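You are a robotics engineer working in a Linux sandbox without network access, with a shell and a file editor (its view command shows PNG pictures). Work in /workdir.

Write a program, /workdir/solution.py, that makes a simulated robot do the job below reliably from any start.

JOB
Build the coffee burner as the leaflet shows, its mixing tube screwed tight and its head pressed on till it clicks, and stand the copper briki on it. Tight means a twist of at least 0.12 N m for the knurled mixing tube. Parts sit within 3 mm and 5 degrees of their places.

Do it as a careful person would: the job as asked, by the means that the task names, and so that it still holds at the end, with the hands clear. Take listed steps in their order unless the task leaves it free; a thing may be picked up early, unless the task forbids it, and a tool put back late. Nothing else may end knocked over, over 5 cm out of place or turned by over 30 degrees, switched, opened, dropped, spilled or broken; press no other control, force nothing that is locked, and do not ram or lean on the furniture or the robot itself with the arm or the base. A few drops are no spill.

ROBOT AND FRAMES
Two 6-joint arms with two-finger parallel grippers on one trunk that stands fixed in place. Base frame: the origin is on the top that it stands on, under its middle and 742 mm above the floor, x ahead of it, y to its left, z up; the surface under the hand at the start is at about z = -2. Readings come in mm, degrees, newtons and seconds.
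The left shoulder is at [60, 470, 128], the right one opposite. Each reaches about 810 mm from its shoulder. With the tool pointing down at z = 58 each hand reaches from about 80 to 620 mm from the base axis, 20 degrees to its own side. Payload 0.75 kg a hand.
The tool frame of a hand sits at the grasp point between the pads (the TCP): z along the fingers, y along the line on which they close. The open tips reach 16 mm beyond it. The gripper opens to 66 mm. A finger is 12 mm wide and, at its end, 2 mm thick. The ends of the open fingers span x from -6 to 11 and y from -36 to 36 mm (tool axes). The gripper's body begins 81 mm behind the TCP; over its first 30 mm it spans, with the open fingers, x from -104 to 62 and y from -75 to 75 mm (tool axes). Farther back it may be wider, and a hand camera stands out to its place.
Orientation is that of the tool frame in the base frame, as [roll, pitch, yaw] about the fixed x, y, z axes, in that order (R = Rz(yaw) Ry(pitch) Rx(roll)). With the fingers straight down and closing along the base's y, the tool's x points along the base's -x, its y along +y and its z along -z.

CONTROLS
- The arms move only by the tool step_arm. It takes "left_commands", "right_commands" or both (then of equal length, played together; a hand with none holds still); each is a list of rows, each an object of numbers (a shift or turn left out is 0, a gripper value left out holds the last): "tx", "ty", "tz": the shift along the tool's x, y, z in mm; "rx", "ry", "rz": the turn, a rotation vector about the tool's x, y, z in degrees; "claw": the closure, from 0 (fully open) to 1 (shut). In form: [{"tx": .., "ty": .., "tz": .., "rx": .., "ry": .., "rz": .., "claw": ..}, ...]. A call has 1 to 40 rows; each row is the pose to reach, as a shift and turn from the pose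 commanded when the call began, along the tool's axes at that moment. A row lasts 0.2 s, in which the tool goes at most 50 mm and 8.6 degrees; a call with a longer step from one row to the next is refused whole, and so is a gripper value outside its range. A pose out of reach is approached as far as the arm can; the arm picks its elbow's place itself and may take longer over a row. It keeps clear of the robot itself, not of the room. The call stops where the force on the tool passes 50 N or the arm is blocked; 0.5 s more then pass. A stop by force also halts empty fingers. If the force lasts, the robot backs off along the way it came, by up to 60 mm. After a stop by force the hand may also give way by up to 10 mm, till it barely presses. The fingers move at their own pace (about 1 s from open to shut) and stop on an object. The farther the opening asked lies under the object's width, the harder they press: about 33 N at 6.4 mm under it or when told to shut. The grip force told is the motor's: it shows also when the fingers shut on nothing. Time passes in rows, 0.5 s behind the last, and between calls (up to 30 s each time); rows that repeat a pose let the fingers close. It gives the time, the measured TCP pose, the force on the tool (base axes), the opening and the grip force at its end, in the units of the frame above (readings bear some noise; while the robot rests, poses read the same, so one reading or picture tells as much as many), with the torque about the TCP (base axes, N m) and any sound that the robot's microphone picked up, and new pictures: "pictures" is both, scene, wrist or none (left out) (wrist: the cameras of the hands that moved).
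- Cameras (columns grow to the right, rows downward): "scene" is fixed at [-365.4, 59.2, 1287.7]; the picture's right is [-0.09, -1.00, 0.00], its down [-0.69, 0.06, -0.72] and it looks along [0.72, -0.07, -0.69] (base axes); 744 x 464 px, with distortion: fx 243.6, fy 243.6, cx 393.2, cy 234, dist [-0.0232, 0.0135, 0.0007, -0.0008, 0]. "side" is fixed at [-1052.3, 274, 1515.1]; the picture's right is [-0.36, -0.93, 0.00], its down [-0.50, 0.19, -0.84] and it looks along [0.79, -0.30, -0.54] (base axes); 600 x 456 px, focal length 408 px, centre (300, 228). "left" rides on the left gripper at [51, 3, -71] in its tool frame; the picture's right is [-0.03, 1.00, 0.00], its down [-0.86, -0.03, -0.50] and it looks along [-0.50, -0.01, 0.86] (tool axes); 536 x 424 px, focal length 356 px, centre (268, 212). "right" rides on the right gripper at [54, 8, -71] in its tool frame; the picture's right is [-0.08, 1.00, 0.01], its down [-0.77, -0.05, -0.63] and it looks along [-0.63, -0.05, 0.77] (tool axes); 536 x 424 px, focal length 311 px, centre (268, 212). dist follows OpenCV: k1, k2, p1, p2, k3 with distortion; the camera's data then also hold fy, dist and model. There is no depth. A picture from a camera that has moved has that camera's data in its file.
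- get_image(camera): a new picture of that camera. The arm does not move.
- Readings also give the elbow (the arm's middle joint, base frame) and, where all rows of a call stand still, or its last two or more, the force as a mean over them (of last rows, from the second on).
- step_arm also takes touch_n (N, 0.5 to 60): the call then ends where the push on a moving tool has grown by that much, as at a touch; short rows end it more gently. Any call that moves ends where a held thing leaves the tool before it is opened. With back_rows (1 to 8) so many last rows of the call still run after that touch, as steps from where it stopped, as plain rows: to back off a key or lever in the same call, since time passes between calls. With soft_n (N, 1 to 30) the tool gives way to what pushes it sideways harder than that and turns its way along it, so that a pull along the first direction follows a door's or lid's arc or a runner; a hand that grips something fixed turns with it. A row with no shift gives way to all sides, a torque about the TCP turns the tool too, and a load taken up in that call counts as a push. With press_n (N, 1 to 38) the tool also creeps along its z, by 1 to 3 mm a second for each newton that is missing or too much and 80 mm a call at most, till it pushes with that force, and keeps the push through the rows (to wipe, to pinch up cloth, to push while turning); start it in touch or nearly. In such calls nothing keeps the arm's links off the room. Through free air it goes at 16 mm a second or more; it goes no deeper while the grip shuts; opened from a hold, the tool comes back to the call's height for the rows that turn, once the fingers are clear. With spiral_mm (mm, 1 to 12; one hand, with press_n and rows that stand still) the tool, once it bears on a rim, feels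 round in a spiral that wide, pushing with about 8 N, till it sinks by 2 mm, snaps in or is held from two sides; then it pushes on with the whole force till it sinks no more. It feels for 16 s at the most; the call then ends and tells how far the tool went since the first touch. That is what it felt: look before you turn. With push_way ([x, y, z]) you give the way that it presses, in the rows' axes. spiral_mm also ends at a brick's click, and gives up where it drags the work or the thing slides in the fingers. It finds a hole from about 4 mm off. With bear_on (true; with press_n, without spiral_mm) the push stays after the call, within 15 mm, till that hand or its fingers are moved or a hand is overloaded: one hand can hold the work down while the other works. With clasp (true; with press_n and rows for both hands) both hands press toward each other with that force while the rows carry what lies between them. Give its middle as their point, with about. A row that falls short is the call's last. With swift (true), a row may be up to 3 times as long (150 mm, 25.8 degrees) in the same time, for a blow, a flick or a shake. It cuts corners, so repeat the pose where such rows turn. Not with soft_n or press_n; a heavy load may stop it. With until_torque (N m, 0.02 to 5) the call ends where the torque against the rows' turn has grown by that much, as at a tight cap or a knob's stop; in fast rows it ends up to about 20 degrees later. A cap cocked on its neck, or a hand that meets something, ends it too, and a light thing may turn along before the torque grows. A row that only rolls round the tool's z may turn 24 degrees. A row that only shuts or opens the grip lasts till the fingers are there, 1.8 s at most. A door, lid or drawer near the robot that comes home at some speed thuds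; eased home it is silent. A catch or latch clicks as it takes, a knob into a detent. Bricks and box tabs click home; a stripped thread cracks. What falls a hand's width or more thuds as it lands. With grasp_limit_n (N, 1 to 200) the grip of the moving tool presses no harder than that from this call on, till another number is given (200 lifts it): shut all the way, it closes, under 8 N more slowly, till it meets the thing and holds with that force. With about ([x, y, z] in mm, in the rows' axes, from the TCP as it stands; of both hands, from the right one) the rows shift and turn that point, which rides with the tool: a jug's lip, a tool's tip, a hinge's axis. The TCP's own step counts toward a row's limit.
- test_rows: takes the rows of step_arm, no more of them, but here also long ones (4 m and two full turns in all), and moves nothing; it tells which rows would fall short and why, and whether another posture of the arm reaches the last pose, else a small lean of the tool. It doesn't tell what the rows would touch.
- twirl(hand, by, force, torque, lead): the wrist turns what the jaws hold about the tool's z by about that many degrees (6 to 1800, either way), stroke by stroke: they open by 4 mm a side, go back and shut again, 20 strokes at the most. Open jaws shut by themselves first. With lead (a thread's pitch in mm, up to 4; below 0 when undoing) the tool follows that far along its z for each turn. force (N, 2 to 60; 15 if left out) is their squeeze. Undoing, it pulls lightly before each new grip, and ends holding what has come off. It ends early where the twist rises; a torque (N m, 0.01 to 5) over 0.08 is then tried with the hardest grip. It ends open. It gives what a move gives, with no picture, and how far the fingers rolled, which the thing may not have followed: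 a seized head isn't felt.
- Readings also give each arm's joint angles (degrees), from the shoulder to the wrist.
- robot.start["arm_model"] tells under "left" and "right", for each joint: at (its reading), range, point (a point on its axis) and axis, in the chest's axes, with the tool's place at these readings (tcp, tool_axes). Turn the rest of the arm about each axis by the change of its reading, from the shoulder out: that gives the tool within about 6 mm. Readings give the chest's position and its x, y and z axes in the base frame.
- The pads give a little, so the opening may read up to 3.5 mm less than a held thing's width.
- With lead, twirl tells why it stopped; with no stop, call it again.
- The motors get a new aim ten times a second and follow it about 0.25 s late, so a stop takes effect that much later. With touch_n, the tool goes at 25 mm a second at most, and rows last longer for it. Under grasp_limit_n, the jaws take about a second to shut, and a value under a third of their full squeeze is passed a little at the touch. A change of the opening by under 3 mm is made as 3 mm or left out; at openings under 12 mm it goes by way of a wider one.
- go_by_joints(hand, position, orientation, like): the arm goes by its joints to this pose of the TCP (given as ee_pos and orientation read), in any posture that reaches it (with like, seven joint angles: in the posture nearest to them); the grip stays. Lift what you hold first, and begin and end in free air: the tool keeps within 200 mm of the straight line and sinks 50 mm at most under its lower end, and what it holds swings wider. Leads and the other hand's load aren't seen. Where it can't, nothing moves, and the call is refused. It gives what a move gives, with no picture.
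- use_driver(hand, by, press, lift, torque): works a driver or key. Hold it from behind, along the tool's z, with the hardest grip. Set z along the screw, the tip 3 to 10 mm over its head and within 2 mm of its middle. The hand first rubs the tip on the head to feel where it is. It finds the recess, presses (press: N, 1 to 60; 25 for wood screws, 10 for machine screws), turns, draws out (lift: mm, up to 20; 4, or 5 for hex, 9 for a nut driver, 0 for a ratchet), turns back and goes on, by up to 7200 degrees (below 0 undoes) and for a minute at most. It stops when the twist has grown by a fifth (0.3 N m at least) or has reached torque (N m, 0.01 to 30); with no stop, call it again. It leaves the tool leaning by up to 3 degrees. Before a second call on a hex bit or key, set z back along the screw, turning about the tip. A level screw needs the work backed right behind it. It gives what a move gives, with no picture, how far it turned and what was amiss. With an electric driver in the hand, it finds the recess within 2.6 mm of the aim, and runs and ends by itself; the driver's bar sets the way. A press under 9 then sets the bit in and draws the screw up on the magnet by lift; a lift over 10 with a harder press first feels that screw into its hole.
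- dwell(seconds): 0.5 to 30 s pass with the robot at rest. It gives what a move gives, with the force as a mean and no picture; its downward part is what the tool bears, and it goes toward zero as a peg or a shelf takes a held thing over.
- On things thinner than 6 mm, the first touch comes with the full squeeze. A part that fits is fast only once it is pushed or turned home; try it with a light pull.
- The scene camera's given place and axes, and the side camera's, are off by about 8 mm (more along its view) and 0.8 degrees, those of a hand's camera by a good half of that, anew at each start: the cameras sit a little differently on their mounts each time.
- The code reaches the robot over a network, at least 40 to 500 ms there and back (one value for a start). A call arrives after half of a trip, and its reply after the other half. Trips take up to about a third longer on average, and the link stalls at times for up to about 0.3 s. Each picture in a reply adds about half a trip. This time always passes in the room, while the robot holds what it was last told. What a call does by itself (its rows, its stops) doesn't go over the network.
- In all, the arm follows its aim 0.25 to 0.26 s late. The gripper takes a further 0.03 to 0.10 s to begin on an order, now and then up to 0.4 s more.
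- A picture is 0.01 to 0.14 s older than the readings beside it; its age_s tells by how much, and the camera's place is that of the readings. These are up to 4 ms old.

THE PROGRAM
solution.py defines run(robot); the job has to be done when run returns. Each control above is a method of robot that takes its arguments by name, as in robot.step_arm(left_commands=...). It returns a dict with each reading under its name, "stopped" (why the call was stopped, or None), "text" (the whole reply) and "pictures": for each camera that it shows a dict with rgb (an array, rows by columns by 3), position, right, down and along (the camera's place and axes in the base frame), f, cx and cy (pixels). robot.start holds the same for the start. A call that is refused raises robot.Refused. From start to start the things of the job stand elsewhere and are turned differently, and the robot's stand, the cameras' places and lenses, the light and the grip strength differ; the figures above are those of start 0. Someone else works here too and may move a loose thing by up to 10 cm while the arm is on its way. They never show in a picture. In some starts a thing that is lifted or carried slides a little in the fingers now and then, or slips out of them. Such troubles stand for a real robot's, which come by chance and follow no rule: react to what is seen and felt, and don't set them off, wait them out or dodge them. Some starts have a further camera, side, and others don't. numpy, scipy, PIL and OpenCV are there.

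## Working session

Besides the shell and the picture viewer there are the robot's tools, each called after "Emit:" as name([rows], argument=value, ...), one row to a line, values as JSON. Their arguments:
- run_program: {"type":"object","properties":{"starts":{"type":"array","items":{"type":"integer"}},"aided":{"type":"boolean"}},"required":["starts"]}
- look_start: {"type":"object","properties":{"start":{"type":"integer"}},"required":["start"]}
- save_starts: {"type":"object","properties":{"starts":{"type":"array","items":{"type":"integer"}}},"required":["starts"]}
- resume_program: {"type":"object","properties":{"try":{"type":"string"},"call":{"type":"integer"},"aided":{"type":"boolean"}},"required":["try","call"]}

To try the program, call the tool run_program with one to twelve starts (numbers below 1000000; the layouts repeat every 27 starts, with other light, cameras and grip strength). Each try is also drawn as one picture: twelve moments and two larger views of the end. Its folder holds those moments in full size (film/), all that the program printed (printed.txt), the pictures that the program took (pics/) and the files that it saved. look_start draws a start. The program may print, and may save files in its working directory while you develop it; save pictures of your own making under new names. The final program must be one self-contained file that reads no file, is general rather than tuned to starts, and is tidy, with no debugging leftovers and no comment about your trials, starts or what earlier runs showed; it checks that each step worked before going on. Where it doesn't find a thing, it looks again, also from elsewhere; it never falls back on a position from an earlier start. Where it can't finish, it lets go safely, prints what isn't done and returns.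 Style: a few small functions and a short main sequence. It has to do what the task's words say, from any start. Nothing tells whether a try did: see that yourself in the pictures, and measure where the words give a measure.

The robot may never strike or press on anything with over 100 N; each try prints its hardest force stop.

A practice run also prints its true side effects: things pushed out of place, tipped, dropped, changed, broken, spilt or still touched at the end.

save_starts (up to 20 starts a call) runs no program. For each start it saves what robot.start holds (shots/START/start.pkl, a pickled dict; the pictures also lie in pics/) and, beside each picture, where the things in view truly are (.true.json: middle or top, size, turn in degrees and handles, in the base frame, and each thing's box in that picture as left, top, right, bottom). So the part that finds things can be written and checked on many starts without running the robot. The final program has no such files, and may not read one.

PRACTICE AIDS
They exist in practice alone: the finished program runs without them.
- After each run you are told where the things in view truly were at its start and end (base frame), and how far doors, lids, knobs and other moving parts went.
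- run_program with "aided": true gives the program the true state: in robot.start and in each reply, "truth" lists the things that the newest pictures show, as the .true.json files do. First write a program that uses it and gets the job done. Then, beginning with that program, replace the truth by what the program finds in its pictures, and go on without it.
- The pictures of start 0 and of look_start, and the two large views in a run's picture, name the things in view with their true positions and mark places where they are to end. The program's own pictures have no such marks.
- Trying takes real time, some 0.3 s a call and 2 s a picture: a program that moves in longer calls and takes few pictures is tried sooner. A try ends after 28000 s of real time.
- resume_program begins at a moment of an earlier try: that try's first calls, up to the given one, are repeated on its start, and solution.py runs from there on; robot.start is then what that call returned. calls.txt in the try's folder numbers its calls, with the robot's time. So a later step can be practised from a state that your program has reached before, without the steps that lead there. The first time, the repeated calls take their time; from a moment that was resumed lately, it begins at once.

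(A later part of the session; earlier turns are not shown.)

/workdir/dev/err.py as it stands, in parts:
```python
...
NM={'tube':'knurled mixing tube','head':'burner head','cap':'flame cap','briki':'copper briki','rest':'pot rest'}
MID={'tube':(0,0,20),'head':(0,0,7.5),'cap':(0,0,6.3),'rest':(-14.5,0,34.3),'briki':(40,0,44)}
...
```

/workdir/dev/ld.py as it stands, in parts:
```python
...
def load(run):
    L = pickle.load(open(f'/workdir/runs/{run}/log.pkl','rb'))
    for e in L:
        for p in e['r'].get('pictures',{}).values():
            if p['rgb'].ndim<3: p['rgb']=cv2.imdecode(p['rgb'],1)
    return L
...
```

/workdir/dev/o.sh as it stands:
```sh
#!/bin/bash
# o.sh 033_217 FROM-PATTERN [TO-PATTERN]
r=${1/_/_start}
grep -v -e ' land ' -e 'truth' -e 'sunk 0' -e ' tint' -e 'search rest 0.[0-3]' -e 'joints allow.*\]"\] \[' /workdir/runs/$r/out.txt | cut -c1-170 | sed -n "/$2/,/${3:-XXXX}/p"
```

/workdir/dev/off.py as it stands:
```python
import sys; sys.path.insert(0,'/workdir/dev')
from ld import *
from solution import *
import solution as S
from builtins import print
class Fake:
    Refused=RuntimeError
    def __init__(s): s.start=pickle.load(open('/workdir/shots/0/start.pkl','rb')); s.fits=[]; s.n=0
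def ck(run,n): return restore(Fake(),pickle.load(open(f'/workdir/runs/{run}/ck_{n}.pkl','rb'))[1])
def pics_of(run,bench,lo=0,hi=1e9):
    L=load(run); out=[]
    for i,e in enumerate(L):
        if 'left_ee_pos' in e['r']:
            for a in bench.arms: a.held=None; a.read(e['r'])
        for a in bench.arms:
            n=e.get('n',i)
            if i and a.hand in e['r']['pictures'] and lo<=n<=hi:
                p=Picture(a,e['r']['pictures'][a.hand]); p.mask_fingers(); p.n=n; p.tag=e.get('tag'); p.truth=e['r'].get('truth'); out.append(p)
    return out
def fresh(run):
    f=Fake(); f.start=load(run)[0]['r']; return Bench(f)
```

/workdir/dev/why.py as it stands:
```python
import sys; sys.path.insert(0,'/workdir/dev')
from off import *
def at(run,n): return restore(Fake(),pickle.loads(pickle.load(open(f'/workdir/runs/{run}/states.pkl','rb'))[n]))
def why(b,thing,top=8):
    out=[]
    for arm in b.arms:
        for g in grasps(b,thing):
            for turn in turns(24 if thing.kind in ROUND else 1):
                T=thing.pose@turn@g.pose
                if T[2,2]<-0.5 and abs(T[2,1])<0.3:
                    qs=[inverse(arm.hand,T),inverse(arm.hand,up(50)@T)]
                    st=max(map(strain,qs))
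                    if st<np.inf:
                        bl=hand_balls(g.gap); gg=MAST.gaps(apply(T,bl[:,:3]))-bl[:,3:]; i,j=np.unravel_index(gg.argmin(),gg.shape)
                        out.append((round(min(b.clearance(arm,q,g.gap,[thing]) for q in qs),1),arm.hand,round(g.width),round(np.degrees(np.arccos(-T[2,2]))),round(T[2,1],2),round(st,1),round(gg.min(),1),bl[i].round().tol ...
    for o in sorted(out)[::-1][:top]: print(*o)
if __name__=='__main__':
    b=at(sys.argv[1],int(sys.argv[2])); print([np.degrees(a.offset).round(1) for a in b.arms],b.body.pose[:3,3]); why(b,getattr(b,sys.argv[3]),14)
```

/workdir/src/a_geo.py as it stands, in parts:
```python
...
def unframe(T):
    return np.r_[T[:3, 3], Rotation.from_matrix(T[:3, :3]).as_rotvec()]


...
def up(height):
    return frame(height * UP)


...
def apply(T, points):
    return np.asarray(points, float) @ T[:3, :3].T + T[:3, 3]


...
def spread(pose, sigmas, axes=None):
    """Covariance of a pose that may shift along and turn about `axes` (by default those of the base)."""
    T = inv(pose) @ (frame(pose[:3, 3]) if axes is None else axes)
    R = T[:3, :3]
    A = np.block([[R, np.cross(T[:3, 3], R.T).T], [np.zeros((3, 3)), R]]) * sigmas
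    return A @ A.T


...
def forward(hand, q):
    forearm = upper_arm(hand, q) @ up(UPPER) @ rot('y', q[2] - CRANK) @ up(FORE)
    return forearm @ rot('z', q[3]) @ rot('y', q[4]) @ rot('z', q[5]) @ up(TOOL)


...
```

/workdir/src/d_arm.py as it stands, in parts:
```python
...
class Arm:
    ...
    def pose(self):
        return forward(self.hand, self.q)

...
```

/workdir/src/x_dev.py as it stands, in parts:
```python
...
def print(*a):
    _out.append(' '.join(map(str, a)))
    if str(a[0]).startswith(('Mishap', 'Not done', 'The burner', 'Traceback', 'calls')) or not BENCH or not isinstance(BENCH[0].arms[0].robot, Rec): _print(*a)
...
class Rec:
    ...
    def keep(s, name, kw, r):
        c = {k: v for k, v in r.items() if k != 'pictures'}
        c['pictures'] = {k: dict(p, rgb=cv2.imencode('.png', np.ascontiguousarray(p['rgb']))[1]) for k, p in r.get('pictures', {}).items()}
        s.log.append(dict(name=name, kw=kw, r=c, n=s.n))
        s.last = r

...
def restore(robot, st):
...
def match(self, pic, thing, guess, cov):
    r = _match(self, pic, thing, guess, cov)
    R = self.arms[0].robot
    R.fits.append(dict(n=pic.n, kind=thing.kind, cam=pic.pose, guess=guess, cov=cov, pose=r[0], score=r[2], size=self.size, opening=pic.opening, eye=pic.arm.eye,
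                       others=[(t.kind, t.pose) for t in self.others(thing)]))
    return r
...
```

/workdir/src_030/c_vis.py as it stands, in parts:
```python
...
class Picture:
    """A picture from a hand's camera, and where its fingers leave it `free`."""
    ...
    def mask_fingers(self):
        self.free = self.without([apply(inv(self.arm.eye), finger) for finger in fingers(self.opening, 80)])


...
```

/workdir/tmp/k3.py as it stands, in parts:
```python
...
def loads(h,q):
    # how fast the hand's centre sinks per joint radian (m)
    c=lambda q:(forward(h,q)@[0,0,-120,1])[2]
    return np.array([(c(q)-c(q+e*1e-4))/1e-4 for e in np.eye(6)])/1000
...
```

```bash
cd /workdir && dev/o.sh 033_219 'INJECTED rest' | grep -v -e ' down ' -e grip -e ' over ' -e '!!' | head -75
```

```text
   #385 INJECTED rest 127
Mishap: practice drop
   search rest 0.86 [-16.62 -85.    -7.02] [ 0. -1.  0.]
== #424 rest cost 3.4 right lean 0 w 4.1 to [234.82  -9.11  83.44]
   #429 look rest 0.75 [-0.8   2.28  0.34] [-0.13 -0.04 -0.49] 1.0
   #437 INJECTED rest 32
Mishap: practice drop
   search rest 0.48 [ 181.81 -164.8    28.9 ] [0.06 0.01 1.  ]
   search rest 0.59 [ 208.78 -171.52   -3.58] [0. 0. 1.]
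   search rest 0.51 [ 228.28 -104.67   -7.02] [0. 1. 0.]
   search rest 0.69 [193.57 -66.56  -7.02] [0. 1. 0.]
   search rest 0.89 [ 222.13 -113.66   22.74] [ 1.   -0.02  0.05]
== #476 rest cost 3.4 right lean 0 w 4.1 to [234.82  -9.11  83.44]
   #481 look rest 0.92 [-2.   -0.84 -0.28] [-0.12 -0.03 -1.05] 1
   #489 in hand rest 0.92 [-1.86  0.43  0.24] [ 0.42  1.   -0.43]
   #489 look body 0.75 [0.43 0.27 0.41] [-0.13 -0.26  0.02] 1
   sunk 1.5
   #520 look body 0.76 [ 0.68 -0.08 -0.08] [-0.02 -0.14  0.16] 1
   #522 look rest 0.78 [0.44 0.58 1.  ] [-1.96 -0.6   0.04] 0.87
   seat rest [ 0.42  0.59  1.   -1.93 -0.7   0.05]
== #522 rest cost 9.4 right lean 0 w 4.1 to [132.06  -3.39  83.66]
   #527 look rest 0.95 [-2.03  0.22 -0.33] [-0.11 -0.02 -1.95] 1
   #535 in hand rest 0.87 [-0.25 -0.67 -0.  ] [-0.62  0.35 -0.38]
   #535 look body 0.76 [ 0.12 -0.32  0.04] [ 0.14  0.03 -0.09] 1
   #551 look body 0.76 [-0.27  0.26 -0.26] [-0.03  0.01  0.  ] 1
   #553 look rest 0.79 [0.06 1.05 1.39] [-1.69 -2.39  0.12] 0.94
   seat rest [-0.01 -1.05  1.39  1.57  2.47  0.12]
== #553 rest cost 3.1 left lean 0 w 4.1 to [186.23  45.43  83.57]
   #561 look rest 0.67 [ 0.74 -1.7  -0.88] [-0.2   0.13 -1.19] 0.96
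   #570 in hand rest 0.9 [ 0.09 -1.74 -0.05] [ 1.8  -0.37  0.63]
   #570 look body 0.71 [-0.92  0.01  0.35] [-0.09  0.18 -0.12] 1
   #592 look body 0.73 [ 0.31  0.14 -0.23] [-0.01  0.13  0.18] 1
   #594 look rest 0.76 [ 1.6  -0.05 -0.49] [-0.79  0.31  0.67] 0.94
   seat rest [ 0.04 -1.6  -0.49  0.27  0.81  0.67]
== #594 rest cost 34.8 right lean 70 w 14.5 to [120.   184.64  -7.02]
   #600 look rest 0.95 [ 0.03 -1.7  -0.61] [-0.02 -0.01 -0.07] 0.68
   #611 in hand rest 0.77 [-0.62 -0.4   0.94] [-2.25  1.42  0.4 ]
== #618 rest cost 22.5 left lean 90 w 14.5 to [320.   284.64  -7.02]
   #624 look rest 0.87 [-1.16  1.28 -1.54] [ 0.04  0.08 -0.31] 1
   #632 in hand rest 0.95 [-0.11 -0.34  0.8 ] [-0.23  0.16 -0.12]
== #640 rest cost 11.8 left lean 49 w 14.5 to [131.85  -3.29  83.87]
   #643 look rest 0.89 [-0.14  1.96 -4.05] [-0.01  0.    0.63] 1
   #669 in hand rest 0.79 [ 0.58  0.48 -0.49] [ 0.31 -0.76 -0.44]
   #671 look body 0.7 [ 0.33  0.22 -0.03] [ 0.06 -0.07  0.14] 1
   #671 in hand rest 0.68 [-0.07  0.26 -0.  ] [ 0.25 -0.05  0.34]
   #693 look body 0.72 [-1.01  0.27  0.01] [-0.    0.01 -0.8 ] 1
   #693 look rest 0.2 [-4.75 -0.98  3.1 ] [ 1.39 -3.52 -0.78] 0.9
   #695 look rest 0.11 [ 0.36 -0.03 -0.2 ] [-0.35  0.06  0.39] 0.75
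   #697 look rest 0.15 [ 0.27  4.23 -0.67] [-3.85  0.27  0.2 ] 0.87
Mishap: the rest is not seen where it should be
   search rest 0.62 [ 109.26 -164.73   -7.02] [ 0. -1.  0.]
   search rest 0.85 [ 147.3  -176.73   -7.02] [0. 1. 0.]
== #732 rest cost inf left lean 0 w 43.9 to [131.11  -2.29  83.79]
== #732 shove rest right [ 124.36 -204.52    5.43] [  74.31 -117.84    5.43]
Mishap: no grasp suited the rest as it was
   search rest 0.78 [ 219.99 -168.63  -38.2 ] [-0.15  0.23  0.96]
== #781 rest cost inf left lean 0 w 43.9 to [131.11  -2.29  83.79]
== #781 shove rest right [ 229.   -190.8     6.41] [ 195.27 -132.39    6.41]
Mishap: no grasp suited the rest as it was
   search rest 0.41 [ 192.36 -157.48  -38.2 ] [-0.15  0.23  0.96]
   search rest 0.55 [120.9  -45.32  -7.02] [ 0. -1.  0.]
   search rest 0.53 [121.05 -45.66  -7.02] [ 0. -1.  0.]
   search rest 0.57 [ 204.96 -167.72   -7.02] [0. 1. 0.]
   search rest 0.73 [ 159.19 -129.93   12.56] [0.96 0.04 0.27]
   search rest 0.49 [ 166.01 -127.58   29.81] [ 0.5  -0.24 -0.83]
   search rest 0.61 [188.04 -96.17  33.12] [-0.8  -0.07 -0.59]
== #829 rest cost inf left lean 0 w 43.9 to [131.11  -2.29  83.79]
== #829 shove rest right [230.9  -95.43   8.99] [162.89 -95.43   8.99]
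Mishap: no grasp suited the rest as it was
   search rest 0.56 [ 125.95 -106.92   -7.02] [ 0. -1.  0.]
   search rest 0.73 [130.33 -87.27  -7.02] [ 0. -1.  0.]
   search rest 0.43 [ 116.09 -120.25   -7.02] [0. 1. 0.]
== #877 rest cost inf left lean 0 w 43.9 to [131.11  -2.29  83.79]
== #877 shove rest right [130.72 -32.89   8.6 ] [190.82 -67.59   8.6 ]
Mishap: no grasp suited the rest as it was
```

```bash
cd /workdir && dev/o.sh 033_218 '#495 rest' '#600' | grep -v sunk | head -30; python dev/err.py 033_start218 435 446 | cut -c1-60;  python dev/err.py 033_start218 505 545 | cut -c1-60 | awk 'NR%3==1'; grep 'in hand rest' runs/033_start218/out.txt | cut -c1-30 | tr '\n' ' '
```

```text
== #495 rest cost 4.6 left lean 12 w 4.3 to [207.56  70.77  88.64]
   #500 look rest 0.81 [ 2.88 -4.32 -0.26] [-0.05 -0.27 -0.59] 0.99
   #507 down [-0.59  0.69 -0.84 -0.32 -0.04  0.01]
   #508 grip 3.1 -1.2
   #512 in hand rest 0.87 [ 3.75  8.1  -6.38] [ 4.62 -0.22  0.38]
   #514 look body 0.72 [ 0.42  0.07 -0.3 ] [-0.02 -0.09  0.06] 1
   #514 in hand rest 0.89 [-2.41 -1.48 -0.73] [ 0.   -0.07 -0.05]
   #517 over [-0.08 -0.36 27.18] [-0.13 -0.07  0.24]
Mishap: the rest does not go into its seat
== #529 rest cost 0.4 left lean 10 w 3.1 to [207.79  70.92  88.4 ]
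   #531 in hand rest 0.9 [-3.   -1.71  0.24] [-0.73  1.24  0.09]
   #533 look body 0.73 [-0.2   0.09 -0.1 ] [ 0.03 -0.01 -0.  ] 1
   #533 in hand rest 0.93 [-1.22 -0.8   0.32] [-0.51  0.84 -0.03]
   #536 over [ 0.13  0.41 26.97] [ 0.02  0.04 -0.02]
Mishap: the rest does not go into its seat
== #548 rest cost 3.5 left lean 12 w 3.1 to [207.57  70.96  88.32]
   #550 in hand rest 0.9 [-0.71 -0.28  0.14] [-0.39  0.74  0.  ]
   #552 look body 0.69 [-0.01 -0.06  0.03] [ 0.01 -0.02  0.01] 1
   #552 in hand rest 0.9 [-1.12 -0.72  0.05] [-0.48  0.77  0.01]
   #555 over [-0.25 -0.47 27.77] [-0.06 -0.   -0.33]
Mishap: the rest does not go into its seat
== #566 rest cost 6.5 left lean 14 w 3.1 to [207.53  70.9   88.36]
   #568 in hand rest 0.85 [ 4.05  2.05 -2.85] [ 2.11 -3.59  0.16]
   #570 look body 0.77 [-0.02 -0.21 -0.02] [ 0.02  0.02 -0.09] 1
   #570 in hand rest 0.88 [ 1.68  0.65 -0.64] [ 0.37 -1.15 -0.43]
   #574 over [-0.33  0.1  25.98] [ 0.05  0.16 -0.42]
Mishap: the rest does not go into its seat
== #586 rest cost 0.4 left lean 9 w 3.1 to [207.59  70.59  88.34]
   #588 in hand rest 0.89 [1.78 1.16 0.58] [ 0.9  -1.38 -0.14]
   #590 look body 0.73 [0.44 0.13 0.05] [-0.01 -0.01 -0.07] 1
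435 rest [ 1.5 -0.4 -0.6] tilt 1 0.3 z -2.8 [0.5, -0.2, 0.8]
436 rest [ 1.3 -1.4 -1.2] tilt 0 0.2 z 39.6 [-3.3, 12.4, -3.
437 rest [-4.8 -1.5  5.6] tilt 3 0.8 z 266.2 [2.2, -7.1, 3.5
438 rest [-4.3 -1.4  5.6] tilt 3 0.1 z 134.4 [0.1, 0.2, 1.8]
439 rest [-1.8  0.7  0.2] tilt 3 5.5 z 130.2 None lag [ 0.28
440 rest [-2.   1.7 -0.9] tilt 3 5.4 z 138.1 [1.1, 5.9, -2.6
441 rest [-0.5  2.7 -0.8] tilt 3 5.8 z 138.1 None lag [ 0.2 
442 rest [-0.4  2.5 -0.6] tilt 3 0.1 z 134.8 [0.3, -0.1, 1.5
443 rest [-0.   2.4 -0.1] tilt 3 0.3 z 116.3 [0.9, -2.4, 2.7
444 rest [-0.3  2.7  0. ] tilt 3 0.2 z 115.5 [-0.3, 2.4, 1.1
445 rest [-0.6  2.  -0.8] tilt 3 0.4 z 111.7 [-0.1, 0.8, 3.7
446 rest [-0.3  2.1 -0.7] tilt 2 0.5 z 111.8 [-1.1, 6.1, 6.8
508 rest [-0.1 -0.5 -0.4] tilt 0 0.3 z -2.6 [-2.3, 6.2, 0.2]
511 rest [-2.5  0.   6.5] tilt 3 0.1 z 134.2 [-1.5, 6.6, -2.
514 rest [-0.2  2.9 -2.7] tilt 3 4.2 z 137.7 None lag [-0.16
517 rest [-0.2  2.6 -1. ] tilt 4 0.4 z 115.6 [0.1, 0.4, -1.6
520 rest [ 0.4  2.6 -1.4] tilt 3 0.6 z 110.2 [-1.1, 3.6, 7.1
523 rest [ 1.2  1.4 -1.6] tilt 2 1.0 z 110.1 [-1.5, 6.3, 7.1
526 rest [ 1.   3.3 -2. ] tilt 2 1.7 z 109.8 [0.3, 1.6, 7.6]
529 rest [ 0.8  2.1 -2.6] tilt 1 1.8 z 142.2 [-1.6, 5.8, -3.
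532 rest [-1.9  2.4 -2.4] tilt 3 1.6 z 133.7 [-0.2, -1.8, 2.
535 rest [-1.9  2.2 -0.9] tilt 4 0.5 z 115.5 [-0.2, -0.5, 2.
538 rest [-1.8  1.9 -1.3] tilt 3 0.6 z 110.3 [-1.9, 6.3, 7.7
541 rest [-2.2  1.6 -1.4] tilt 2 1.0 z 110.2 [0.6, 0.6, 6.9]
544 rest [-1.3  1.6 -1.4] tilt 2 1.5 z 110.2 [-2.8, 6.7, 7.9
   #327 in hand rest 0.75 [-0.    #329 in hand rest 0.78 [-1.    #439 in hand rest 0.89 [ 2.    #441 in hand rest 0.94 [0.4    #459 in hand rest 0.92 [-0.    #461 in hand rest 0.87 [ 2.    #512 in hand rest 0.87 [ 3.    #514 in hand rest 0.89 [-2.    #531 in hand rest 0.9 [-3.     #533 in hand rest 0.93 [-1.    #550 in hand rest 0.9 [-0.7    #552 in hand rest 0.9 [-1.1    #568 in hand rest 0.85 [ 4.    #570 in hand rest 0.88 [ 1.    #588 in hand rest 0.89 [1.7    #590 in hand rest 0.89 [-0.    #622 in hand rest 0.89 [0.5    #624 in hand rest 0.88 [-0.    #646 in hand rest 0.88 [0.8    #648 in hand rest 0.88 [ 1.    #666 in hand rest 0.86 [-0.    #668 in hand rest 0.82 [-0.    #690 in hand rest 0.8 [ 0.0    #692 in hand rest 0.83 [0.0    #709 in hand rest 0.84 [-0.    #711 in hand rest 0.86 [-0.    #739 in hand rest 0.84 [1.1    #741 in hand rest 0.86 [-1.    #788 in hand rest 0.77 [-0.    #806 in hand rest 0.93 [-0. 
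```

```bash
cd /workdir && python dev/ms.py 033_218:439,512,550,327 033_219:669,671 033_217:369,433 -c; python - <<'E'
import sys; sys.path.insert(0,'/workdir/dev')
from why import *
L=pickle.load(open('/workdir/runs/033_start218/log.pkl','rb'))
for e in L[435:440]+L[508:512]:
    r=e['r']; print(e['n'],r.get('left_ee_pos'),r.get('left_orientation'),r.get('left_gripper_width'),r.get('left_grip_force'),len(e['kw'].get('left_commands',[])),r.get('heard'))
E
```

```text
435 [163.4, -120.9, 63.9] [176.7, 10.1, 92.3] 3.1 33.2 3 None
436 [163.6, -121.1, 106.5] [176.8, 9.9, 92.7] 3.1 33.5 9 None
437 [236.0, 121.0, 338.0] [177.5, 14.1, -157.6] 3.1 33.2 20 None
438 [219.9, 113.5, 206.5] [178.7, 15.2, -151.3] 3.1 33.2 8 None
439 None None None None 0 None
508 [202.4, -116.6, 64.2] [176.6, 9.7, 92.4] 3.1 32.4 3 None
509 [202.2, -117.5, 107.8] [176.8, 9.4, 92.8] 3.1 32.9 9 None
510 [213.8, 180.1, 283.8] [178.3, 15.2, -150.1] 3.1 33.2 20 None
511 [218.8, 111.8, 206.5] [178.5, 15.1, -151.0] 3.1 33.0 6 None
```

View /workdir/tmp/a.png

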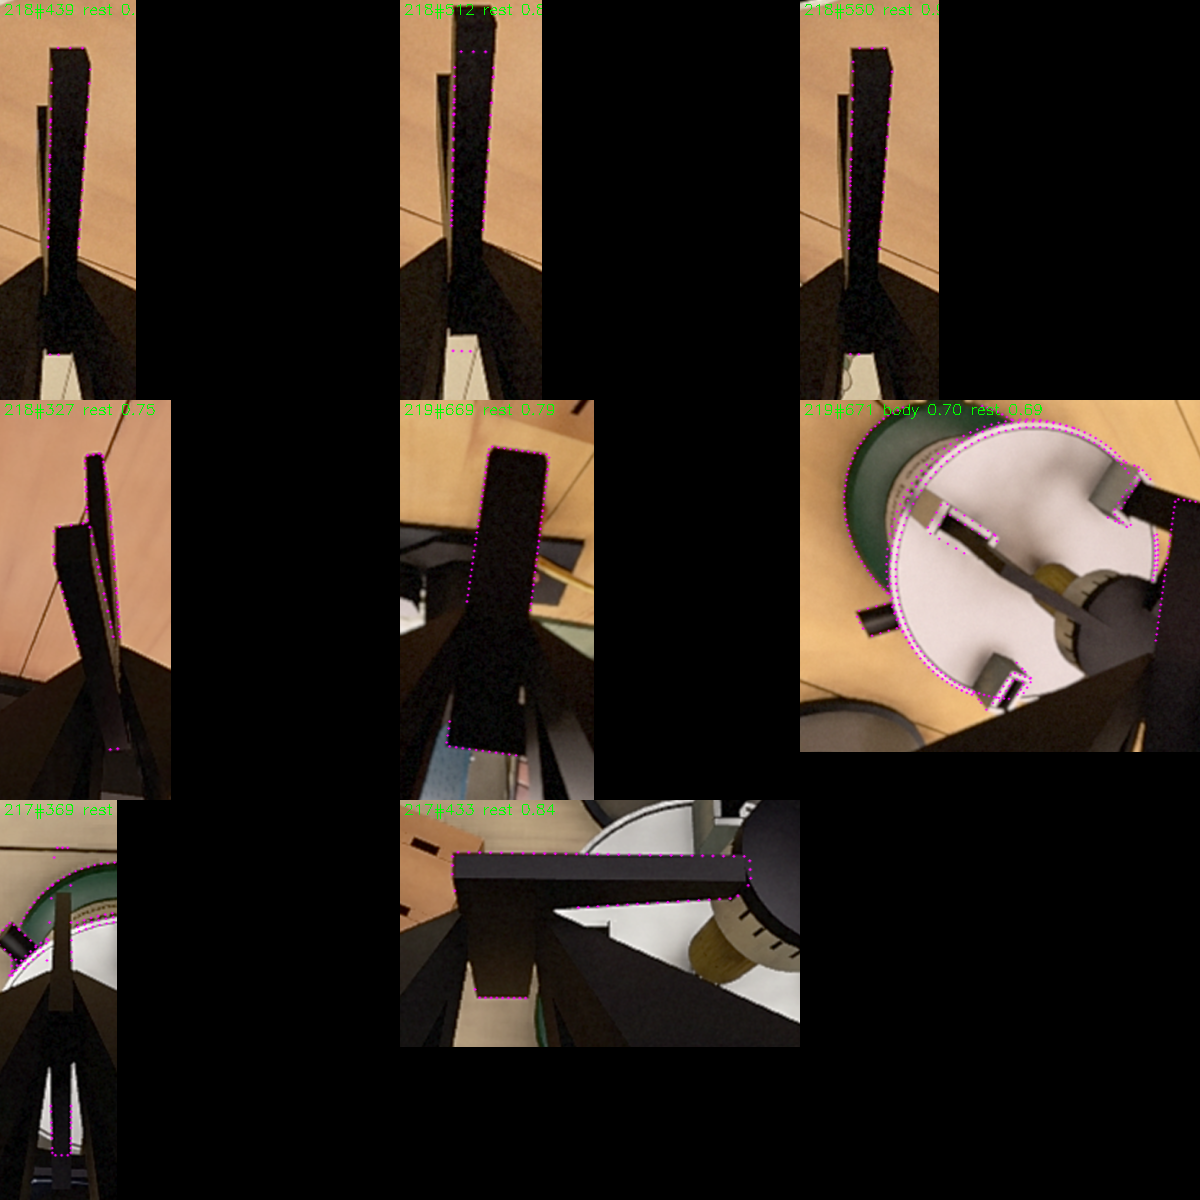

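```bash
cd /workdir && cat dev/err.py && cat > dev/slide.py <<'E'
import sys,glob; sys.path.insert(0,'/workdir/dev')
from why import *
from err import NM,MID
for run in sorted(sum([glob.glob(f'/workdir/runs/{g}') for g in sys.argv[1:]],[])):
    L=pickle.load(open(run+'/log.pkl','rb')); ST=pickle.load(open(run+'/states.pkl','rb')); prev=None; N=0
    for e in L:
        if e['n'] not in ST or e['name']!='step_arm': continue
        s=pickle.loads(ST[e['n']]); a=[a for a in s['arms'] if a['held']]
        if not a: prev=None; continue
        a=a[0]; t=s['things'][a['held']]; T=forward(a['hand'],a['joints']+a['offset'])
        c=[x for x in e['r'].get('truth',[]) if x['name']==NM[t['kind']]]
        if not c: continue
        c=min(c,key=lambda x:norm(x['centre']-T[:3,3])); p=apply(inv(T),c['centre'])
        if norm(p)>90: continue
        if prev is None: H=a['hold']; n0=e['n']; N+=1
        d=p-apply(H,np.array(MID[t['kind']])*s['size']); tilt=np.degrees(np.arccos((T@H)[2,2]))
        if prev is not None and norm(d-prev)>2.6 and e['n']-n0<7: print(run[-12:-9],run[-3:],e['n'],e['n']-n0,t['kind'],round(a['opening']),(d-prev).round(1),'tilt',c['tilt'],round(tilt),'g',(-T[2,:3]).round(1))
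        prev=d
E
python dev/slide.py '028*' '029*' '03*'
```

```text
"""err.py run...: believed minus true position of the held thing relative to the body (body axes), whenever it changes by a look"""
import sys,glob; sys.path.insert(0,'/workdir/dev')
from why import *
NM={'tube':'knurled mixing tube','head':'burner head','cap':'flame cap','briki':'copper briki','rest':'pot rest'}
MID={'tube':(0,0,20),'head':(0,0,7.5),'cap':(0,0,6.3),'rest':(-14.5,0,34.3),'briki':(40,0,44)}
def series(run):
    L=pickle.load(open(f'/workdir/runs/{run}/log.pkl','rb')); st=pickle.load(open(f'/workdir/runs/{run}/states.pkl','rb'))
    for e in L:
        if e['n'] not in st or 'truth' not in e['r']: continue
        s=pickle.loads(st[e['n']]); a=[a for a in s['arms'] if a['held']]
        if not a: continue
        t=s['things'][a[0]['held']]; body=s['things'][0]['pose']; tr=e['r']['truth']; tb=[x for x in tr if x['name']=='burner body']; c=apply(t['pose'],np.array(MID[t['kind']])*s['size'])
        tt=[x for x in tr if x['name']==NM[t['kind']]]
        if not tb or not tt: continue
        x=min(tt,key=lambda x:norm(x['centre']-c)); rel=np.array(x['centre'])-(*tb[0]['centre'][:2],tb[0]['foot_top_z'][0])
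        yield e,a[0],t,(c-body[:3,3]-rel)@t['pose'][:3,:3],x
if __name__=='__main__':
    for e,a,t,d,x in series(sys.argv[1]):
        if int(sys.argv[2])<=e['n']<=int(sys.argv[3]): print(e['n'],t['kind'],d.round(1),'tilt',x['tilt'],round(np.degrees(np.arccos(t['pose'][2,2])),1),'z',t['pose'][2,3].round(1),e['r'].get(a['hand']+'_force'),'lag',np.degrees(a['joints']-a['aim']).round(2))
028 200 571 2 cap 39 [ 1.2 -0.8  3.9] tilt 0 0 g [ 0. -0.  1.]
028 200 629 2 rest 39 [1.1 2.6 1. ] tilt 21 22 g [0.1 0.1 1. ]
028 200 630 3 rest 39 [ 0.5 -2.9  0.2] tilt 6 6 g [-0.2 -0.1  1. ]
028 201 159 2 tube 21 [2.4 7.4 0.6] tilt 90 90 g [0. 0. 1.]
028 201 284 2 tube 21 [-0.7 -3.8  4.6] tilt 3 1 g [0.7 0.  0.7]
028 202 108 2 tube 21 [-4.1  1.  -0.8] tilt 49 49 g [-0.3 -0.7  0.7]
028 202 109 3 tube 21 [ 1.7  3.3 -1.6] tilt 1 0 g [-0.8 -0.   0.7]
028 202 350 2 head 42 [-2.9 -2.6  0.1] tilt 1 0 g [ 0.2 -0.   1. ]
028 202 387 2 cap 43 [5.9 3.  1.3] tilt 0 0 g [-0.2 -0.   1. ]
028 202 413 2 rest 42 [ 2.5  2.6 -0.1] tilt 19 19 g [-0.5  0.1  0.8]
028 202 414 3 rest 42 [0.7 3.4 0.1] tilt 2 1 g [-0.7 -0.   0.7]
028 202 460 2 rest 3 [ 6.3 -0.5 -0.2] tilt 1 1 g [-0. -0.  1.]
028 202 493 2 rest 42 [-6.9 -1.7  1.3] tilt 1 1 g [ 0.4 -0.   0.9]
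028 202 495 4 rest 42 [-1.8  2.6 -1.8] tilt 24 24 g [ 0.2 -0.3  0.9]
028 202 497 6 rest 42 [ 2.1 -3.1  0.9] tilt 1 1 g [ 0.4 -0.   0.9]
028 202 533 2 rest 42 [ 1.9  6.8 -1.5] tilt 13 11 g [0.  0.1 1. ]
028 202 534 3 rest 42 [ 3.4  0.1 -0.5] tilt 3 0 g [ 0.2 -0.   1. ]
028 202 588 2 rest 3 [-1.4 -6.2 -1.5] tilt 50 51 g [0.2 0.1 1. ]
028 202 589 3 rest 3 [-2.1  8.2 -4.1] tilt 1 1 g [-0.7 -0.   0.8]
028 202 677 2 rest 3 [-1.4 -6.6  2.1] tilt 37 37 g [0.1 0.2 1. ]
028 202 678 3 rest 3 [-5.3  0.6  1. ] tilt 2 1 g [ 0.6 -0.   0.8]
028 203 168 2 tube 21 [ 0.5 11.7 -1.2] tilt 97 96 g [-0.1 -0.   1. ]
028 203 169 3 tube 21 [-9.4 -4.1 -0.4] tilt 91 90 g [-0. -0.  1.]
028 203 190 2 tube 21 [-0.2 -5.5  2.8] tilt 31 31 g [ 0.4 -0.4  0.8]
028 203 191 3 tube 21 [ 1.9 -1.6  1.8] tilt 1 1 g [0.8 0.  0.7]
028 203 193 5 tube 21 [ 3.7 -0.9 -0.4] tilt 30 30 g [0.5 0.4 0.8]
028 203 563 2 rest 43 [ 5.6  3.3 -0. ] tilt 0 0 g [0.2 0.  1. ]
028 203 603 2 rest 43 [1.4 8.5 2.8] tilt 1 2 g [-0.2  0.   1. ]
028 203 634 2 rest 43 [-7.7  4.5 -1.4] tilt 0 0 g [0. 0. 1.]
028 203 663 2 rest 43 [-2.2 -3.9 -2. ] tilt 1 1 g [ 0. -0.  1.]
028 203 704 2 briki 53 [-7.2 -3.9 -3.3] tilt 16 16 g [-0.2 -0.1  1. ]
028 203 705 3 briki 53 [-2.4  5.  -2.1] tilt 0 0 g [-0.4  0.   0.9]
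028 203 707 5 briki 53 [-0.7  3.2 -0.5] tilt 5 6 g [-0.4  0.1  0.9]
029 201 116 2 tube 40 [3.8 1.8 1. ] tilt 90 90 g [0. 0. 1.]
029 201 135 2 tube 21 [ 1.  -2.5  6.6] tilt 0 0 g [0.8 0.  0.7]
029 201 532 2 head 42 [ 3.5  6.1 -1.7] tilt 3 3 g [0.2 0.  1. ]
029 201 630 2 rest 43 [-1.1 -1.5  2.7] tilt 1 1 g [ 0.2 -0.   1. ]
029 202 124 2 tube 21 [-2.   2.5 -0.5] tilt 43 42 g [-0.4 -0.6  0.7]
029 202 349 2 head 42 [-2.7 -1.9  0.5] tilt 0 0 g [0.2 0.  1. ]
029 202 389 2 cap 43 [6.  1.5 1.5] tilt 1 0 g [-0.2  0.   1. ]
029 202 415 2 rest 42 [ 3.1  2.4 -0.6] tilt 22 21 g [-0.5  0.2  0.8]
029 202 416 3 rest 42 [ 0.1  3.2 -0.1] tilt 1 0 g [-0.8 -0.   0.7]
029 202 459 2 rest 42 [-0.2  1.6 -2.5] tilt 1 1 g [-0.8  0.   0.7]
029 202 500 2 rest 3 [4.8 1.1 0. ] tilt 25 25 g [ 0. -0.  1.]
029 202 501 3 rest 3 [ 1.   5.2 -0.1] tilt 1 0 g [-0.4  0.   0.9]
029 202 540 2 rest 42 [-5.5 -1.2  0.1] tilt 0 0 g [0.4 0.  0.9]
029 202 661 2 briki 52 [ 3.  -3.3  0.5] tilt 36 36 g [0.1 0.1 1. ]
029 202 662 3 briki 52 [-5.2 -4.2  0.2] tilt 1 0 g [0.6 0.  0.8]
029 202 664 5 briki 52 [ 6.1  9.1 -1.4] tilt 53 53 g [-0.2  0.3  0.9]
030 206 476 2 cap 43 [1.1 2.9 1.4] tilt 7 8 g [-0.3  0.   1. ]
030 206 508 2 rest 43 [ 7.7 -0.3  2.1] tilt 22 22 g [-0. -0.  1.]
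030 206 509 3 rest 43 [-2.9 -3.7 -0.7] tilt 0 0 g [-0.4  0.   0.9]
030 206 544 2 rest 43 [-1.8  8.8 -3.4] tilt 23 23 g [-0. -0.  1.]
030 206 545 3 rest 43 [-2.7 -4.4  0.4] tilt 2 1 g [-0.4 -0.   0.9]
030 206 581 2 rest 43 [-2.8  3.2 -1.1] tilt 0 0 g [ 0.2 -0.   1. ]
030 206 611 2 rest 43 [ 4.  -1.9 -1. ] tilt 0 0 g [-0.  0.  1.]
030 206 648 2 briki 53 [-4.2  2.9 -2.6] tilt 27 27 g [0. 0. 1.]
030 206 649 3 briki 53 [-0.8 -3.  -0.6] tilt 1 0 g [-0.4 -0.   0.9]
030 206 651 5 briki 53 [3.7 2.6 0.3] tilt 44 43 g [0.3 0.2 0.9]
030 207 121 2 tube 21 [ 3.9  1.1 -0.8] tilt 25 25 g [-0.4 -0.1  0.9]
030 207 602 2 rest 42 [ 1.7 -2.2 -0.1] tilt 0 0 g [0.2 0.  1. ]
030 207 604 4 rest 42 [-0.3 -0.2  2.9] tilt 1 1 g [0.2 0.  1. ]
030 208 420 2 head 40 [-1.1  3.9 -0.8] tilt 0 0 g [-0. -0.  1.]
030 208 462 2 cap 42 [ 0.4  6.6 -0.5] tilt 0 0 g [-0. -0.  1.]
030 208 484 2 rest 42 [ 8.1  2.3 -2.3] tilt 11 12 g [0.3 0.1 1. ]
030 208 515 2 rest 3 [ 2.8 -7.4  0.7] tilt 5 6 g [0.2 0.1 1. ]
030 208 518 5 rest 3 [-0.7 -3.9 -0.2] tilt 32 32 g [-0.2  0.4  0.9]
030 208 555 2 rest 42 [-1.4 -4.5  0. ] tilt 0 0 g [0.4 0.  0.9]
030 208 588 2 rest 42 [-1.4 -3.   1.9] tilt 0 0 g [0.4 0.  0.9]
030 208 618 2 briki 51 [ 1.5  3.7 -0.8] tilt 2 0 g [-0.7  0.   0.8]
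030 208 620 4 briki 51 [-4.  -2.7  2.1] tilt 52 54 g [ 0.2 -0.1  1. ]
030 208 622 6 briki 51 [ 3.2  3.2 -1.3] tilt 1 2 g [-0.6 -0.   0.8]
030 209 165 2 tube 21 [-3.2 -5.   0.4] tilt 38 37 g [0.5 0.6 0.7]
030 209 166 3 tube 21 [-2.6  1.3 -0.2] tilt 0 0 g [0.7 0.  0.7]
030 209 531 2 head 41 [ 1.  -5.5  0.5] tilt 0 0 g [0.7 0.  0.8]
030 210 118 2 tube 20 [ 1.   1.8 -5.7] tilt 27 27 g [0.4 0.2 0.9]
030 210 119 3 tube 20 [-2.3  0.1 -1.4] tilt 1 0 g [0.7 0.  0.7]
030 210 443 2 cap 41 [ 1.8  2.  -0.4] tilt 0 0 g [-0. -0.  1.]
030 210 474 2 rest 41 [ 5. -9.  2.] tilt 7 8 g [-0.1  0.   1. ]
030 210 475 3 rest 41 [4.7 5.  2.6] tilt 1 0 g [-0.2  0.   1. ]
030 210 503 2 rest 41 [ 3.5 -9.2  0.2] tilt 0 0 g [0.2 0.  1. ]
030 210 532 2 rest 41 [-4.7 -2.1  3.4] tilt 1 0 g [ 0.2 -0.   1. ]
030 210 560 2 rest 41 [-1.8 -2.8  0. ] tilt 1 1 g [-0. -0.  1.]
030 210 583 2 briki 51 [ 3.1 -6.3 -1.5] tilt 1 1 g [0.2 0.  1. ]
030 210 587 6 briki 51 [-0.7 -0.9  2.4] tilt 0 1 g [ 0.2 -0.   1. ]
030 211 162 2 tube 22 [ 1.8 -2.6 -3. ] tilt 21 21 g [0.5 0.  0.9]
030 211 555 2 head 44 [-7.3  0.8 -2.8] tilt 11 12 g [-0.2 -0.1  1. ]
030 211 556 3 head 44 [-0.1  3.6 -0.3] tilt 1 0 g [-0.4 -0.   0.9]
030 211 668 2 cap 45 [ 3.4 -3.9 -0.7] tilt 0 0 g [0.4 0.  0.9]
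030 211 702 2 rest 45 [5.6 5.5 1.7] tilt 28 28 g [0. 0. 1.]
030 211 703 3 rest 44 [ 4.6 -8.3  3.2] tilt 3 0 g [-0.4 -0.   0.9]
030 212 105 2 tube 22 [-5.6 -8.7  1.2] tilt 64 64 g [ 0.2 -0.7  0.7]
030 212 106 3 tube 22 [-11.    7.2   1.6] tilt 1 0 g [-0.7 -0.   0.8]
030 212 360 2 head 42 [ -4.  -14.3   0.5] tilt 0 0 g [ 0.2 -0.   1. ]
030 212 419 2 cap 44 [8.2 1.5 0.7] tilt 1 1 g [ 0.2 -0.   1. ]
030 212 450 2 rest 43 [0.5 8.9 1.9] tilt 1 1 g [0. 0. 1.]
030 212 451 3 rest 43 [ 2.5  1.2 -0.6] tilt 1 1 g [0. 0. 1.]
030 212 478 2 rest 43 [ 7.8 -5.8  1. ] tilt 0 0 g [ 0. -0.  1.]
030 212 501 2 rest 43 [1.6 5.  0.6] tilt 0 0 g [-0.  0.  1.]
030 212 531 2 rest 43 [-8.2  0.3  0.1] tilt 1 1 g [-0.  0.  1.]
030 212 555 2 briki 53 [-3.5 12.   1.1] tilt 0 0 g [0.2 0.  1. ]
030 212 606 4 briki 52 [-2.4 -8.7  0.2] tilt 12 12 g [-0.2 -0.1  1. ]
030 212 608 6 briki 52 [ 2.9  8.8 -1.1] tilt 0 0 g [0. 0. 1.]
030 213 164 2 tube 38 [-2.3 -1.8  0.8] tilt 90 90 g [ 0. -0.  1.]
030 213 165 3 tube 38 [ 2.8  2.1 -0.7] tilt 89 90 g [-0. -0.  1.]
030 213 186 2 tube 20 [-2.2  2.3 -1.3] tilt 3 1 g [0.8 0.  0.7]
030 213 189 5 tube 20 [ 1.6 -2.1 -0.4] tilt 37 35 g [ 0.3 -0.4  0.9]
030 213 459 2 head 39 [-0.5 -1.1  4.3] tilt 1 1 g [ 0.2 -0.   1. ]
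030 213 588 2 rest 3 [ 1.5  3.4 -1.6] tilt 1 0 g [0.2 0.  1. ]
030 213 590 4 rest 3 [-1.6 -2.3  0.1] tilt 24 25 g [-0.1  0.3  0.9]
030 213 628 2 rest 41 [-3.9  3.1  5.8] tilt 1 1 g [0.2 0.  1. ]
031 215 107 2 tube 22 [-0.5 -5.4 -0.1] tilt 90 90 g [-0.  -0.3  1. ]
031 215 127 2 tube 22 [-4.7  2.7 -7.7] tilt 1 1 g [ 0.8 -0.   0.7]
031 215 202 2 head 43 [-3.6 13.1 -0.2] tilt 2 2 g [0.2 0.  1. ]
031 215 227 4 cap 45 [ 4.8 -7.7  2.8] tilt 1 0 g [-0.7  0.   0.7]
031 215 370 4 rest 3 [ 6.9 -8.8 -2.8] tilt 11 11 g [ 0.3 -0.1  1. ]
031 215 412 4 rest 3 [-5.2 -7.   0.7] tilt 16 16 g [ 0.2 -0.1  1. ]
031 215 413 5 rest 3 [ 2.7 -5.5  0.2] tilt 0 0 g [0.4 0.  0.9]
032 214 119 6 tube 40 [-0.7  6.6 -1.4] tilt 90 90 g [0. 0. 1.]
032 214 139 2 tube 21 [11.3 10.2  0.2] tilt 43 43 g [-0.3 -0.6  0.7]
032 214 140 3 tube 21 [ 3.6 -8.5 -0.5] tilt 0 0 g [-0.7  0.   0.8]
032 214 218 2 head 42 [-5.7  5.3  3.4] tilt 0 0 g [0.4 0.  0.9]
032 214 290 2 cap 44 [  2.7 -10.7  -1.7] tilt 1 0 g [ 0.4 -0.   0.9]
032 214 424 2 rest 3 [ 2.7 -7.   2.1] tilt 1 0 g [ 0.7 -0.   0.8]
032 214 562 2 rest 13 [-4.2 -6.8 -0.2] tilt 31 32 g [ 0.4 -0.3  0.9]
032 214 563 3 rest 13 [ 1.7 -5.4 -0.2] tilt 1 1 g [0.7 0.  0.7]
032 214 565 5 rest 13 [-1.2  3.1  0.4] tilt 30 30 g [ 0.3 -0.1  0.9]
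032 214 649 2 rest 13 [-5.9  4.6 -1. ] tilt 90 90 g [-0.  0.  1.]
032 214 673 2 rest 13 [-0.3 -4.7  3.6] tilt 17 17 g [ 0.5 -0.1  0.8]
032 214 674 3 rest 13 [ 0.4 -2.6 -0.2] tilt 1 0 g [ 0.7 -0.   0.7]
032 216 119 2 tube 21 [ 1.7 -1.5 -1.8] tilt 77 78 g [ 0.4 -0.4  0.8]
032 216 120 3 tube 21 [-2.7  5.5 -0.8] tilt 5 5 g [-0.7 -0.1  0.7]
032 216 200 2 head 41 [1.8 4.5 0.5] tilt 13 13 g [0.  0.1 1. ]
032 216 201 3 head 41 [-3.8  0.1 -0.7] tilt 1 0 g [-0.2 -0.   1. ]
032 216 291 2 cap 42 [-1.1 -2.7  5.9] tilt 0 1 g [0.4 0.  0.9]
032 216 552 2 rest 13 [4.2 1.8 3.1] tilt 18 20 g [0.5 0.2 0.8]
032 216 553 3 rest 13 [1.9 1.8 2.8] tilt 1 1 g [0.7 0.  0.7]
033 217 101 2 tube 20 [-6.9 -6.3 -3.7] tilt 20 20 g [-0.7  0.3  0.7]
033 217 173 2 head 39 [ 6.2 -8.6  3. ] tilt 0 0 g [-0.4  0.   0.9]
033 217 194 2 cap 40 [-1.   3.2 -0.7] tilt 0 0 g [-0. -0.  1.]
033 217 221 2 rest 3 [-5.7  6.9 -0.3] tilt 21 21 g [-0.1 -0.   1. ]
033 217 222 3 rest 3 [ 6.8  7.1 -0.1] tilt 0 0 g [-0.4 -0.   0.9]
033 217 330 2 rest 3 [-5.8  5.7 -0.4] tilt 0 0 g [-0.  0.  1.]
033 217 367 2 rest 2 [ 8.7  8.7 -1. ] tilt 0 0 g [0. 0. 1.]
033 217 405 2 rest 12 [-2.2 -1.9  0.6] tilt 90 90 g [ 0.3 -0.   0.9]
033 217 431 2 rest 12 [-4.  -6.  -3.6] tilt 1 1 g [-0.7 -0.   0.7]
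033 218 106 2 tube 22 [-4.7  2.6  3. ] tilt 1 1 g [-0.8  0.   0.7]
033 218 227 2 head 44 [-1.9  6.4 -1.9] tilt 0 0 g [-0.7  0.   0.8]
033 218 297 2 cap 46 [-2.9  7.6 -3.1] tilt 3 4 g [-0.4  0.   0.9]
033 218 325 2 rest 3 [-2.   4.9  1.2] tilt 26 26 g [-0.  -0.1  1. ]
033 218 326 3 rest 3 [-3.9 -0.9  1.8] tilt 1 1 g [ 0.4 -0.   0.9]
033 218 328 5 rest 3 [-0.6 -2.6  2.9] tilt 2 1 g [ 0.4 -0.   0.9]
033 218 437 2 rest 3 [-1.8  7.6  7.4] tilt 3 1 g [ 0.2 -0.   1. ]
033 218 509 1 rest 3 [0.5 0.6 6.8] tilt 3 0 g [ 0.2 -0.   1. ]
033 218 510 2 rest 3 [-2.   7.6  1.3] tilt 3 0 g [ 0.2 -0.   1. ]
033 218 787 2 rest 3 [-2.5  5.1 -1. ] tilt 0 0 g [-0.2  0.   1. ]
033 219 152 2 tube 22 [-4.7 -1.9 -0.7] tilt 73 73 g [-0.3 -0.6  0.7]
033 219 153 3 tube 22 [ 4.  -4.7 -0.3] tilt 1 0 g [0.8 0.  0.7]
033 219 155 5 tube 22 [2.5 3.6 1.4] tilt 55 55 g [-0.1  0.2  1. ]
033 219 276 2 head 42 [-1.2  2.8  1.4] tilt 16 17 g [-0.4 -0.1  0.9]
033 219 354 2 cap 44 [-1.6 -4.7  0. ] tilt 0 0 g [0.2 0.  1. ]
033 219 488 2 rest 3 [-4.5  1.  -0.6] tilt 0 0 g [ 0. -0.  1.]
033 219 534 2 rest 3 [-0.7 -4.4  0.1] tilt 1 0 g [0. 0. 1.]
033 219 569 2 rest 3 [-4.5  0.7  0. ] tilt 1 0 g [ 0. -0.  1.]
033 219 609 2 rest 13 [ 2.7 -2.8 -1.9] tilt 89 89 g [0.3 0.  0.9]
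033 219 631 2 rest 13 [-0.5  2.1 -1.9] tilt 90 90 g [-0. -0.  1.]
033 219 667 2 rest 13 [-1.5 -5.   4.5] tilt 1 0 g [ 0.7 -0.   0.7]
033 219 670 5 rest 13 [-1.   3.1 -0.8] tilt 59 59 g [ 0.  -0.7  0.7]
```

```bash
cd /workdir && cat > dev/inh2.py <<'E'
import sys,glob; sys.path.insert(0,'/workdir/dev')
from why import *
for x in sys.argv[1:]:
    run,ns=x.split(':'); run=run.replace('_','_start'); L=pickle.load(open(f'/workdir/runs/{run}/log.pkl','rb')); ST=pickle.load(open(f'/workdir/runs/{run}/states.pkl','rb'))
    for n in map(int,ns.split(',')):
        b=restore(Fake(),pickle.loads(ST[n-1])); arm=[a for a in b.arms if a.held][0]; t=arm.held; A=arm.pose@up(8)
        d=[e for e in L if e['n']==n][0]['r']['pictures'][arm.hand]; pic=Picture(arm,dict(d,rgb=cv2.imdecode(d['rgb'],1))); pic.mask_fingers(); pic.n=n; o=[]
        for sg in ((2,.5,2,.025,.09,.04),(6,.5,6,.025,.09,.04),(1.5,.4,6,.008,.07,.02)):
            f=b.match(pic,t,t.pose,spread(t.pose,sg,A)); o.append('%.2f %s'%(f[2],' '.join('%.1f'%v for v in unframe(inv(A)@f[0]@inv(t.pose)@A)*np.repeat([1,57.3],3))))
        print(run[-3:],n,t.kind,round(arm.opening),' | '.join(o))
E
python dev/inh2.py 033_218:327,439,512 033_217:369,433 032_216:554,293,122 030_213:461,629 029_201:664,722 031_215:372 030_211:704 030_212:107 030_207:123
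```

```text
218 327 rest 3 0.75 0.7 -0.1 -0.0 -0.5 -1.4 -0.4 | 0.75 0.7 -0.1 -0.3 -0.5 -1.4 -0.3 | 0.74 1.0 -0.0 -1.7 -0.3 -1.5 -0.2
218 439 rest 3 0.66 0.8 -0.3 2.1 -1.1 -4.2 0.2 | 0.89 0.6 0.5 4.2 -3.5 -4.3 0.4 | 0.71 0.5 0.0 4.3 -0.8 -4.4 0.1
218 512 rest 3 0.70 1.8 -0.3 2.5 -0.8 -4.5 0.0 | 0.87 -3.1 0.6 7.2 -3.8 -2.6 0.4 | 0.76 1.5 0.0 5.3 -0.5 -4.7 -0.1
217 369 rest 2 0.61 -0.6 -0.0 0.3 -0.1 -1.7 0.2 | 0.66 5.0 -0.1 1.3 -0.1 3.4 -0.1 | 0.64 -0.5 -0.0 0.9 -0.0 -2.0 0.2
217 433 rest 12 0.82 -2.4 0.2 1.1 0.8 2.4 0.2 | 0.84 -3.2 0.1 3.3 0.1 1.8 0.2 | 0.83 -2.5 0.3 1.6 0.1 2.3 0.0
216 554 rest 13 0.66 0.3 -0.2 2.1 0.1 -2.2 0.2 | 0.92 4.3 -0.2 7.8 0.0 -0.2 0.3 | 0.88 2.5 -0.3 9.5 0.0 2.5 0.4
216 293 cap 42 0.69 1.0 -0.0 3.8 0.1 -0.5 -0.0 | 0.71 0.9 0.0 4.1 -0.0 -0.7 0.1 | 0.71 0.9 0.0 4.1 -0.0 -0.7 0.1
216 122 tube 21 0.84 -2.2 0.0 0.2 0.2 -1.2 0.5 | 0.85 -2.2 0.0 0.3 0.2 -1.2 0.5 | 0.84 -2.1 0.0 0.2 0.1 -1.1 0.5
213 461 head 39 0.75 -0.8 -0.1 3.6 -0.3 -0.1 0.2 | 0.76 -1.0 -0.1 3.8 -0.2 -0.3 0.0 | 0.76 -0.9 -0.1 3.8 -0.1 -0.2 0.1
213 629 rest 41 0.87 1.6 0.3 3.0 0.1 -3.1 -0.3 | 0.89 0.9 0.2 4.2 0.2 -2.7 -0.3 | 0.88 0.7 0.1 4.5 0.1 -2.6 -0.4
201 664 rest 43 0.84 -0.1 0.0 0.2 0.2 -2.0 0.2 | 0.84 -0.2 0.0 0.2 0.2 -2.0 0.2 | 0.84 -0.2 -0.0 0.2 0.1 -2.0 0.0
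201 722 rest 43 0.80 -0.9 0.4 2.5 0.2 -1.7 0.2 | 0.81 -1.5 0.2 3.5 0.2 -1.4 0.2 | 0.80 -1.3 0.2 3.2 0.1 -1.5 0.1
215 372 rest 3 0.83 -1.4 -0.2 -0.7 -0.6 -1.6 -0.2 | 0.82 -1.4 -0.2 -0.5 -0.6 -1.6 -0.2 | 0.81 -1.7 -0.0 0.7 -0.4 -1.4 -0.0
211 704 rest 44 0.92 -0.2 0.0 0.1 -0.1 2.6 -0.3 | 0.92 -0.3 0.0 0.3 -0.1 2.6 -0.3 | 0.92 -0.2 0.1 0.1 -0.1 2.6 -0.3
212 107 tube 22 0.97 -1.6 -0.1 1.9 -0.1 -0.8 -0.4 | 0.97 -1.6 -0.1 2.0 -0.1 -0.8 -0.4 | 0.97 -1.6 -0.1 2.0 -0.1 -0.8 -0.4
207 123 tube 21 0.91 -1.2 0.2 -2.3 -0.3 -0.4 -0.1 | 0.91 -1.2 0.2 -2.3 -0.3 -0.4 -0.1 | 0.91 -1.2 0.2 -2.3 -0.1 -0.4 -0.2
```

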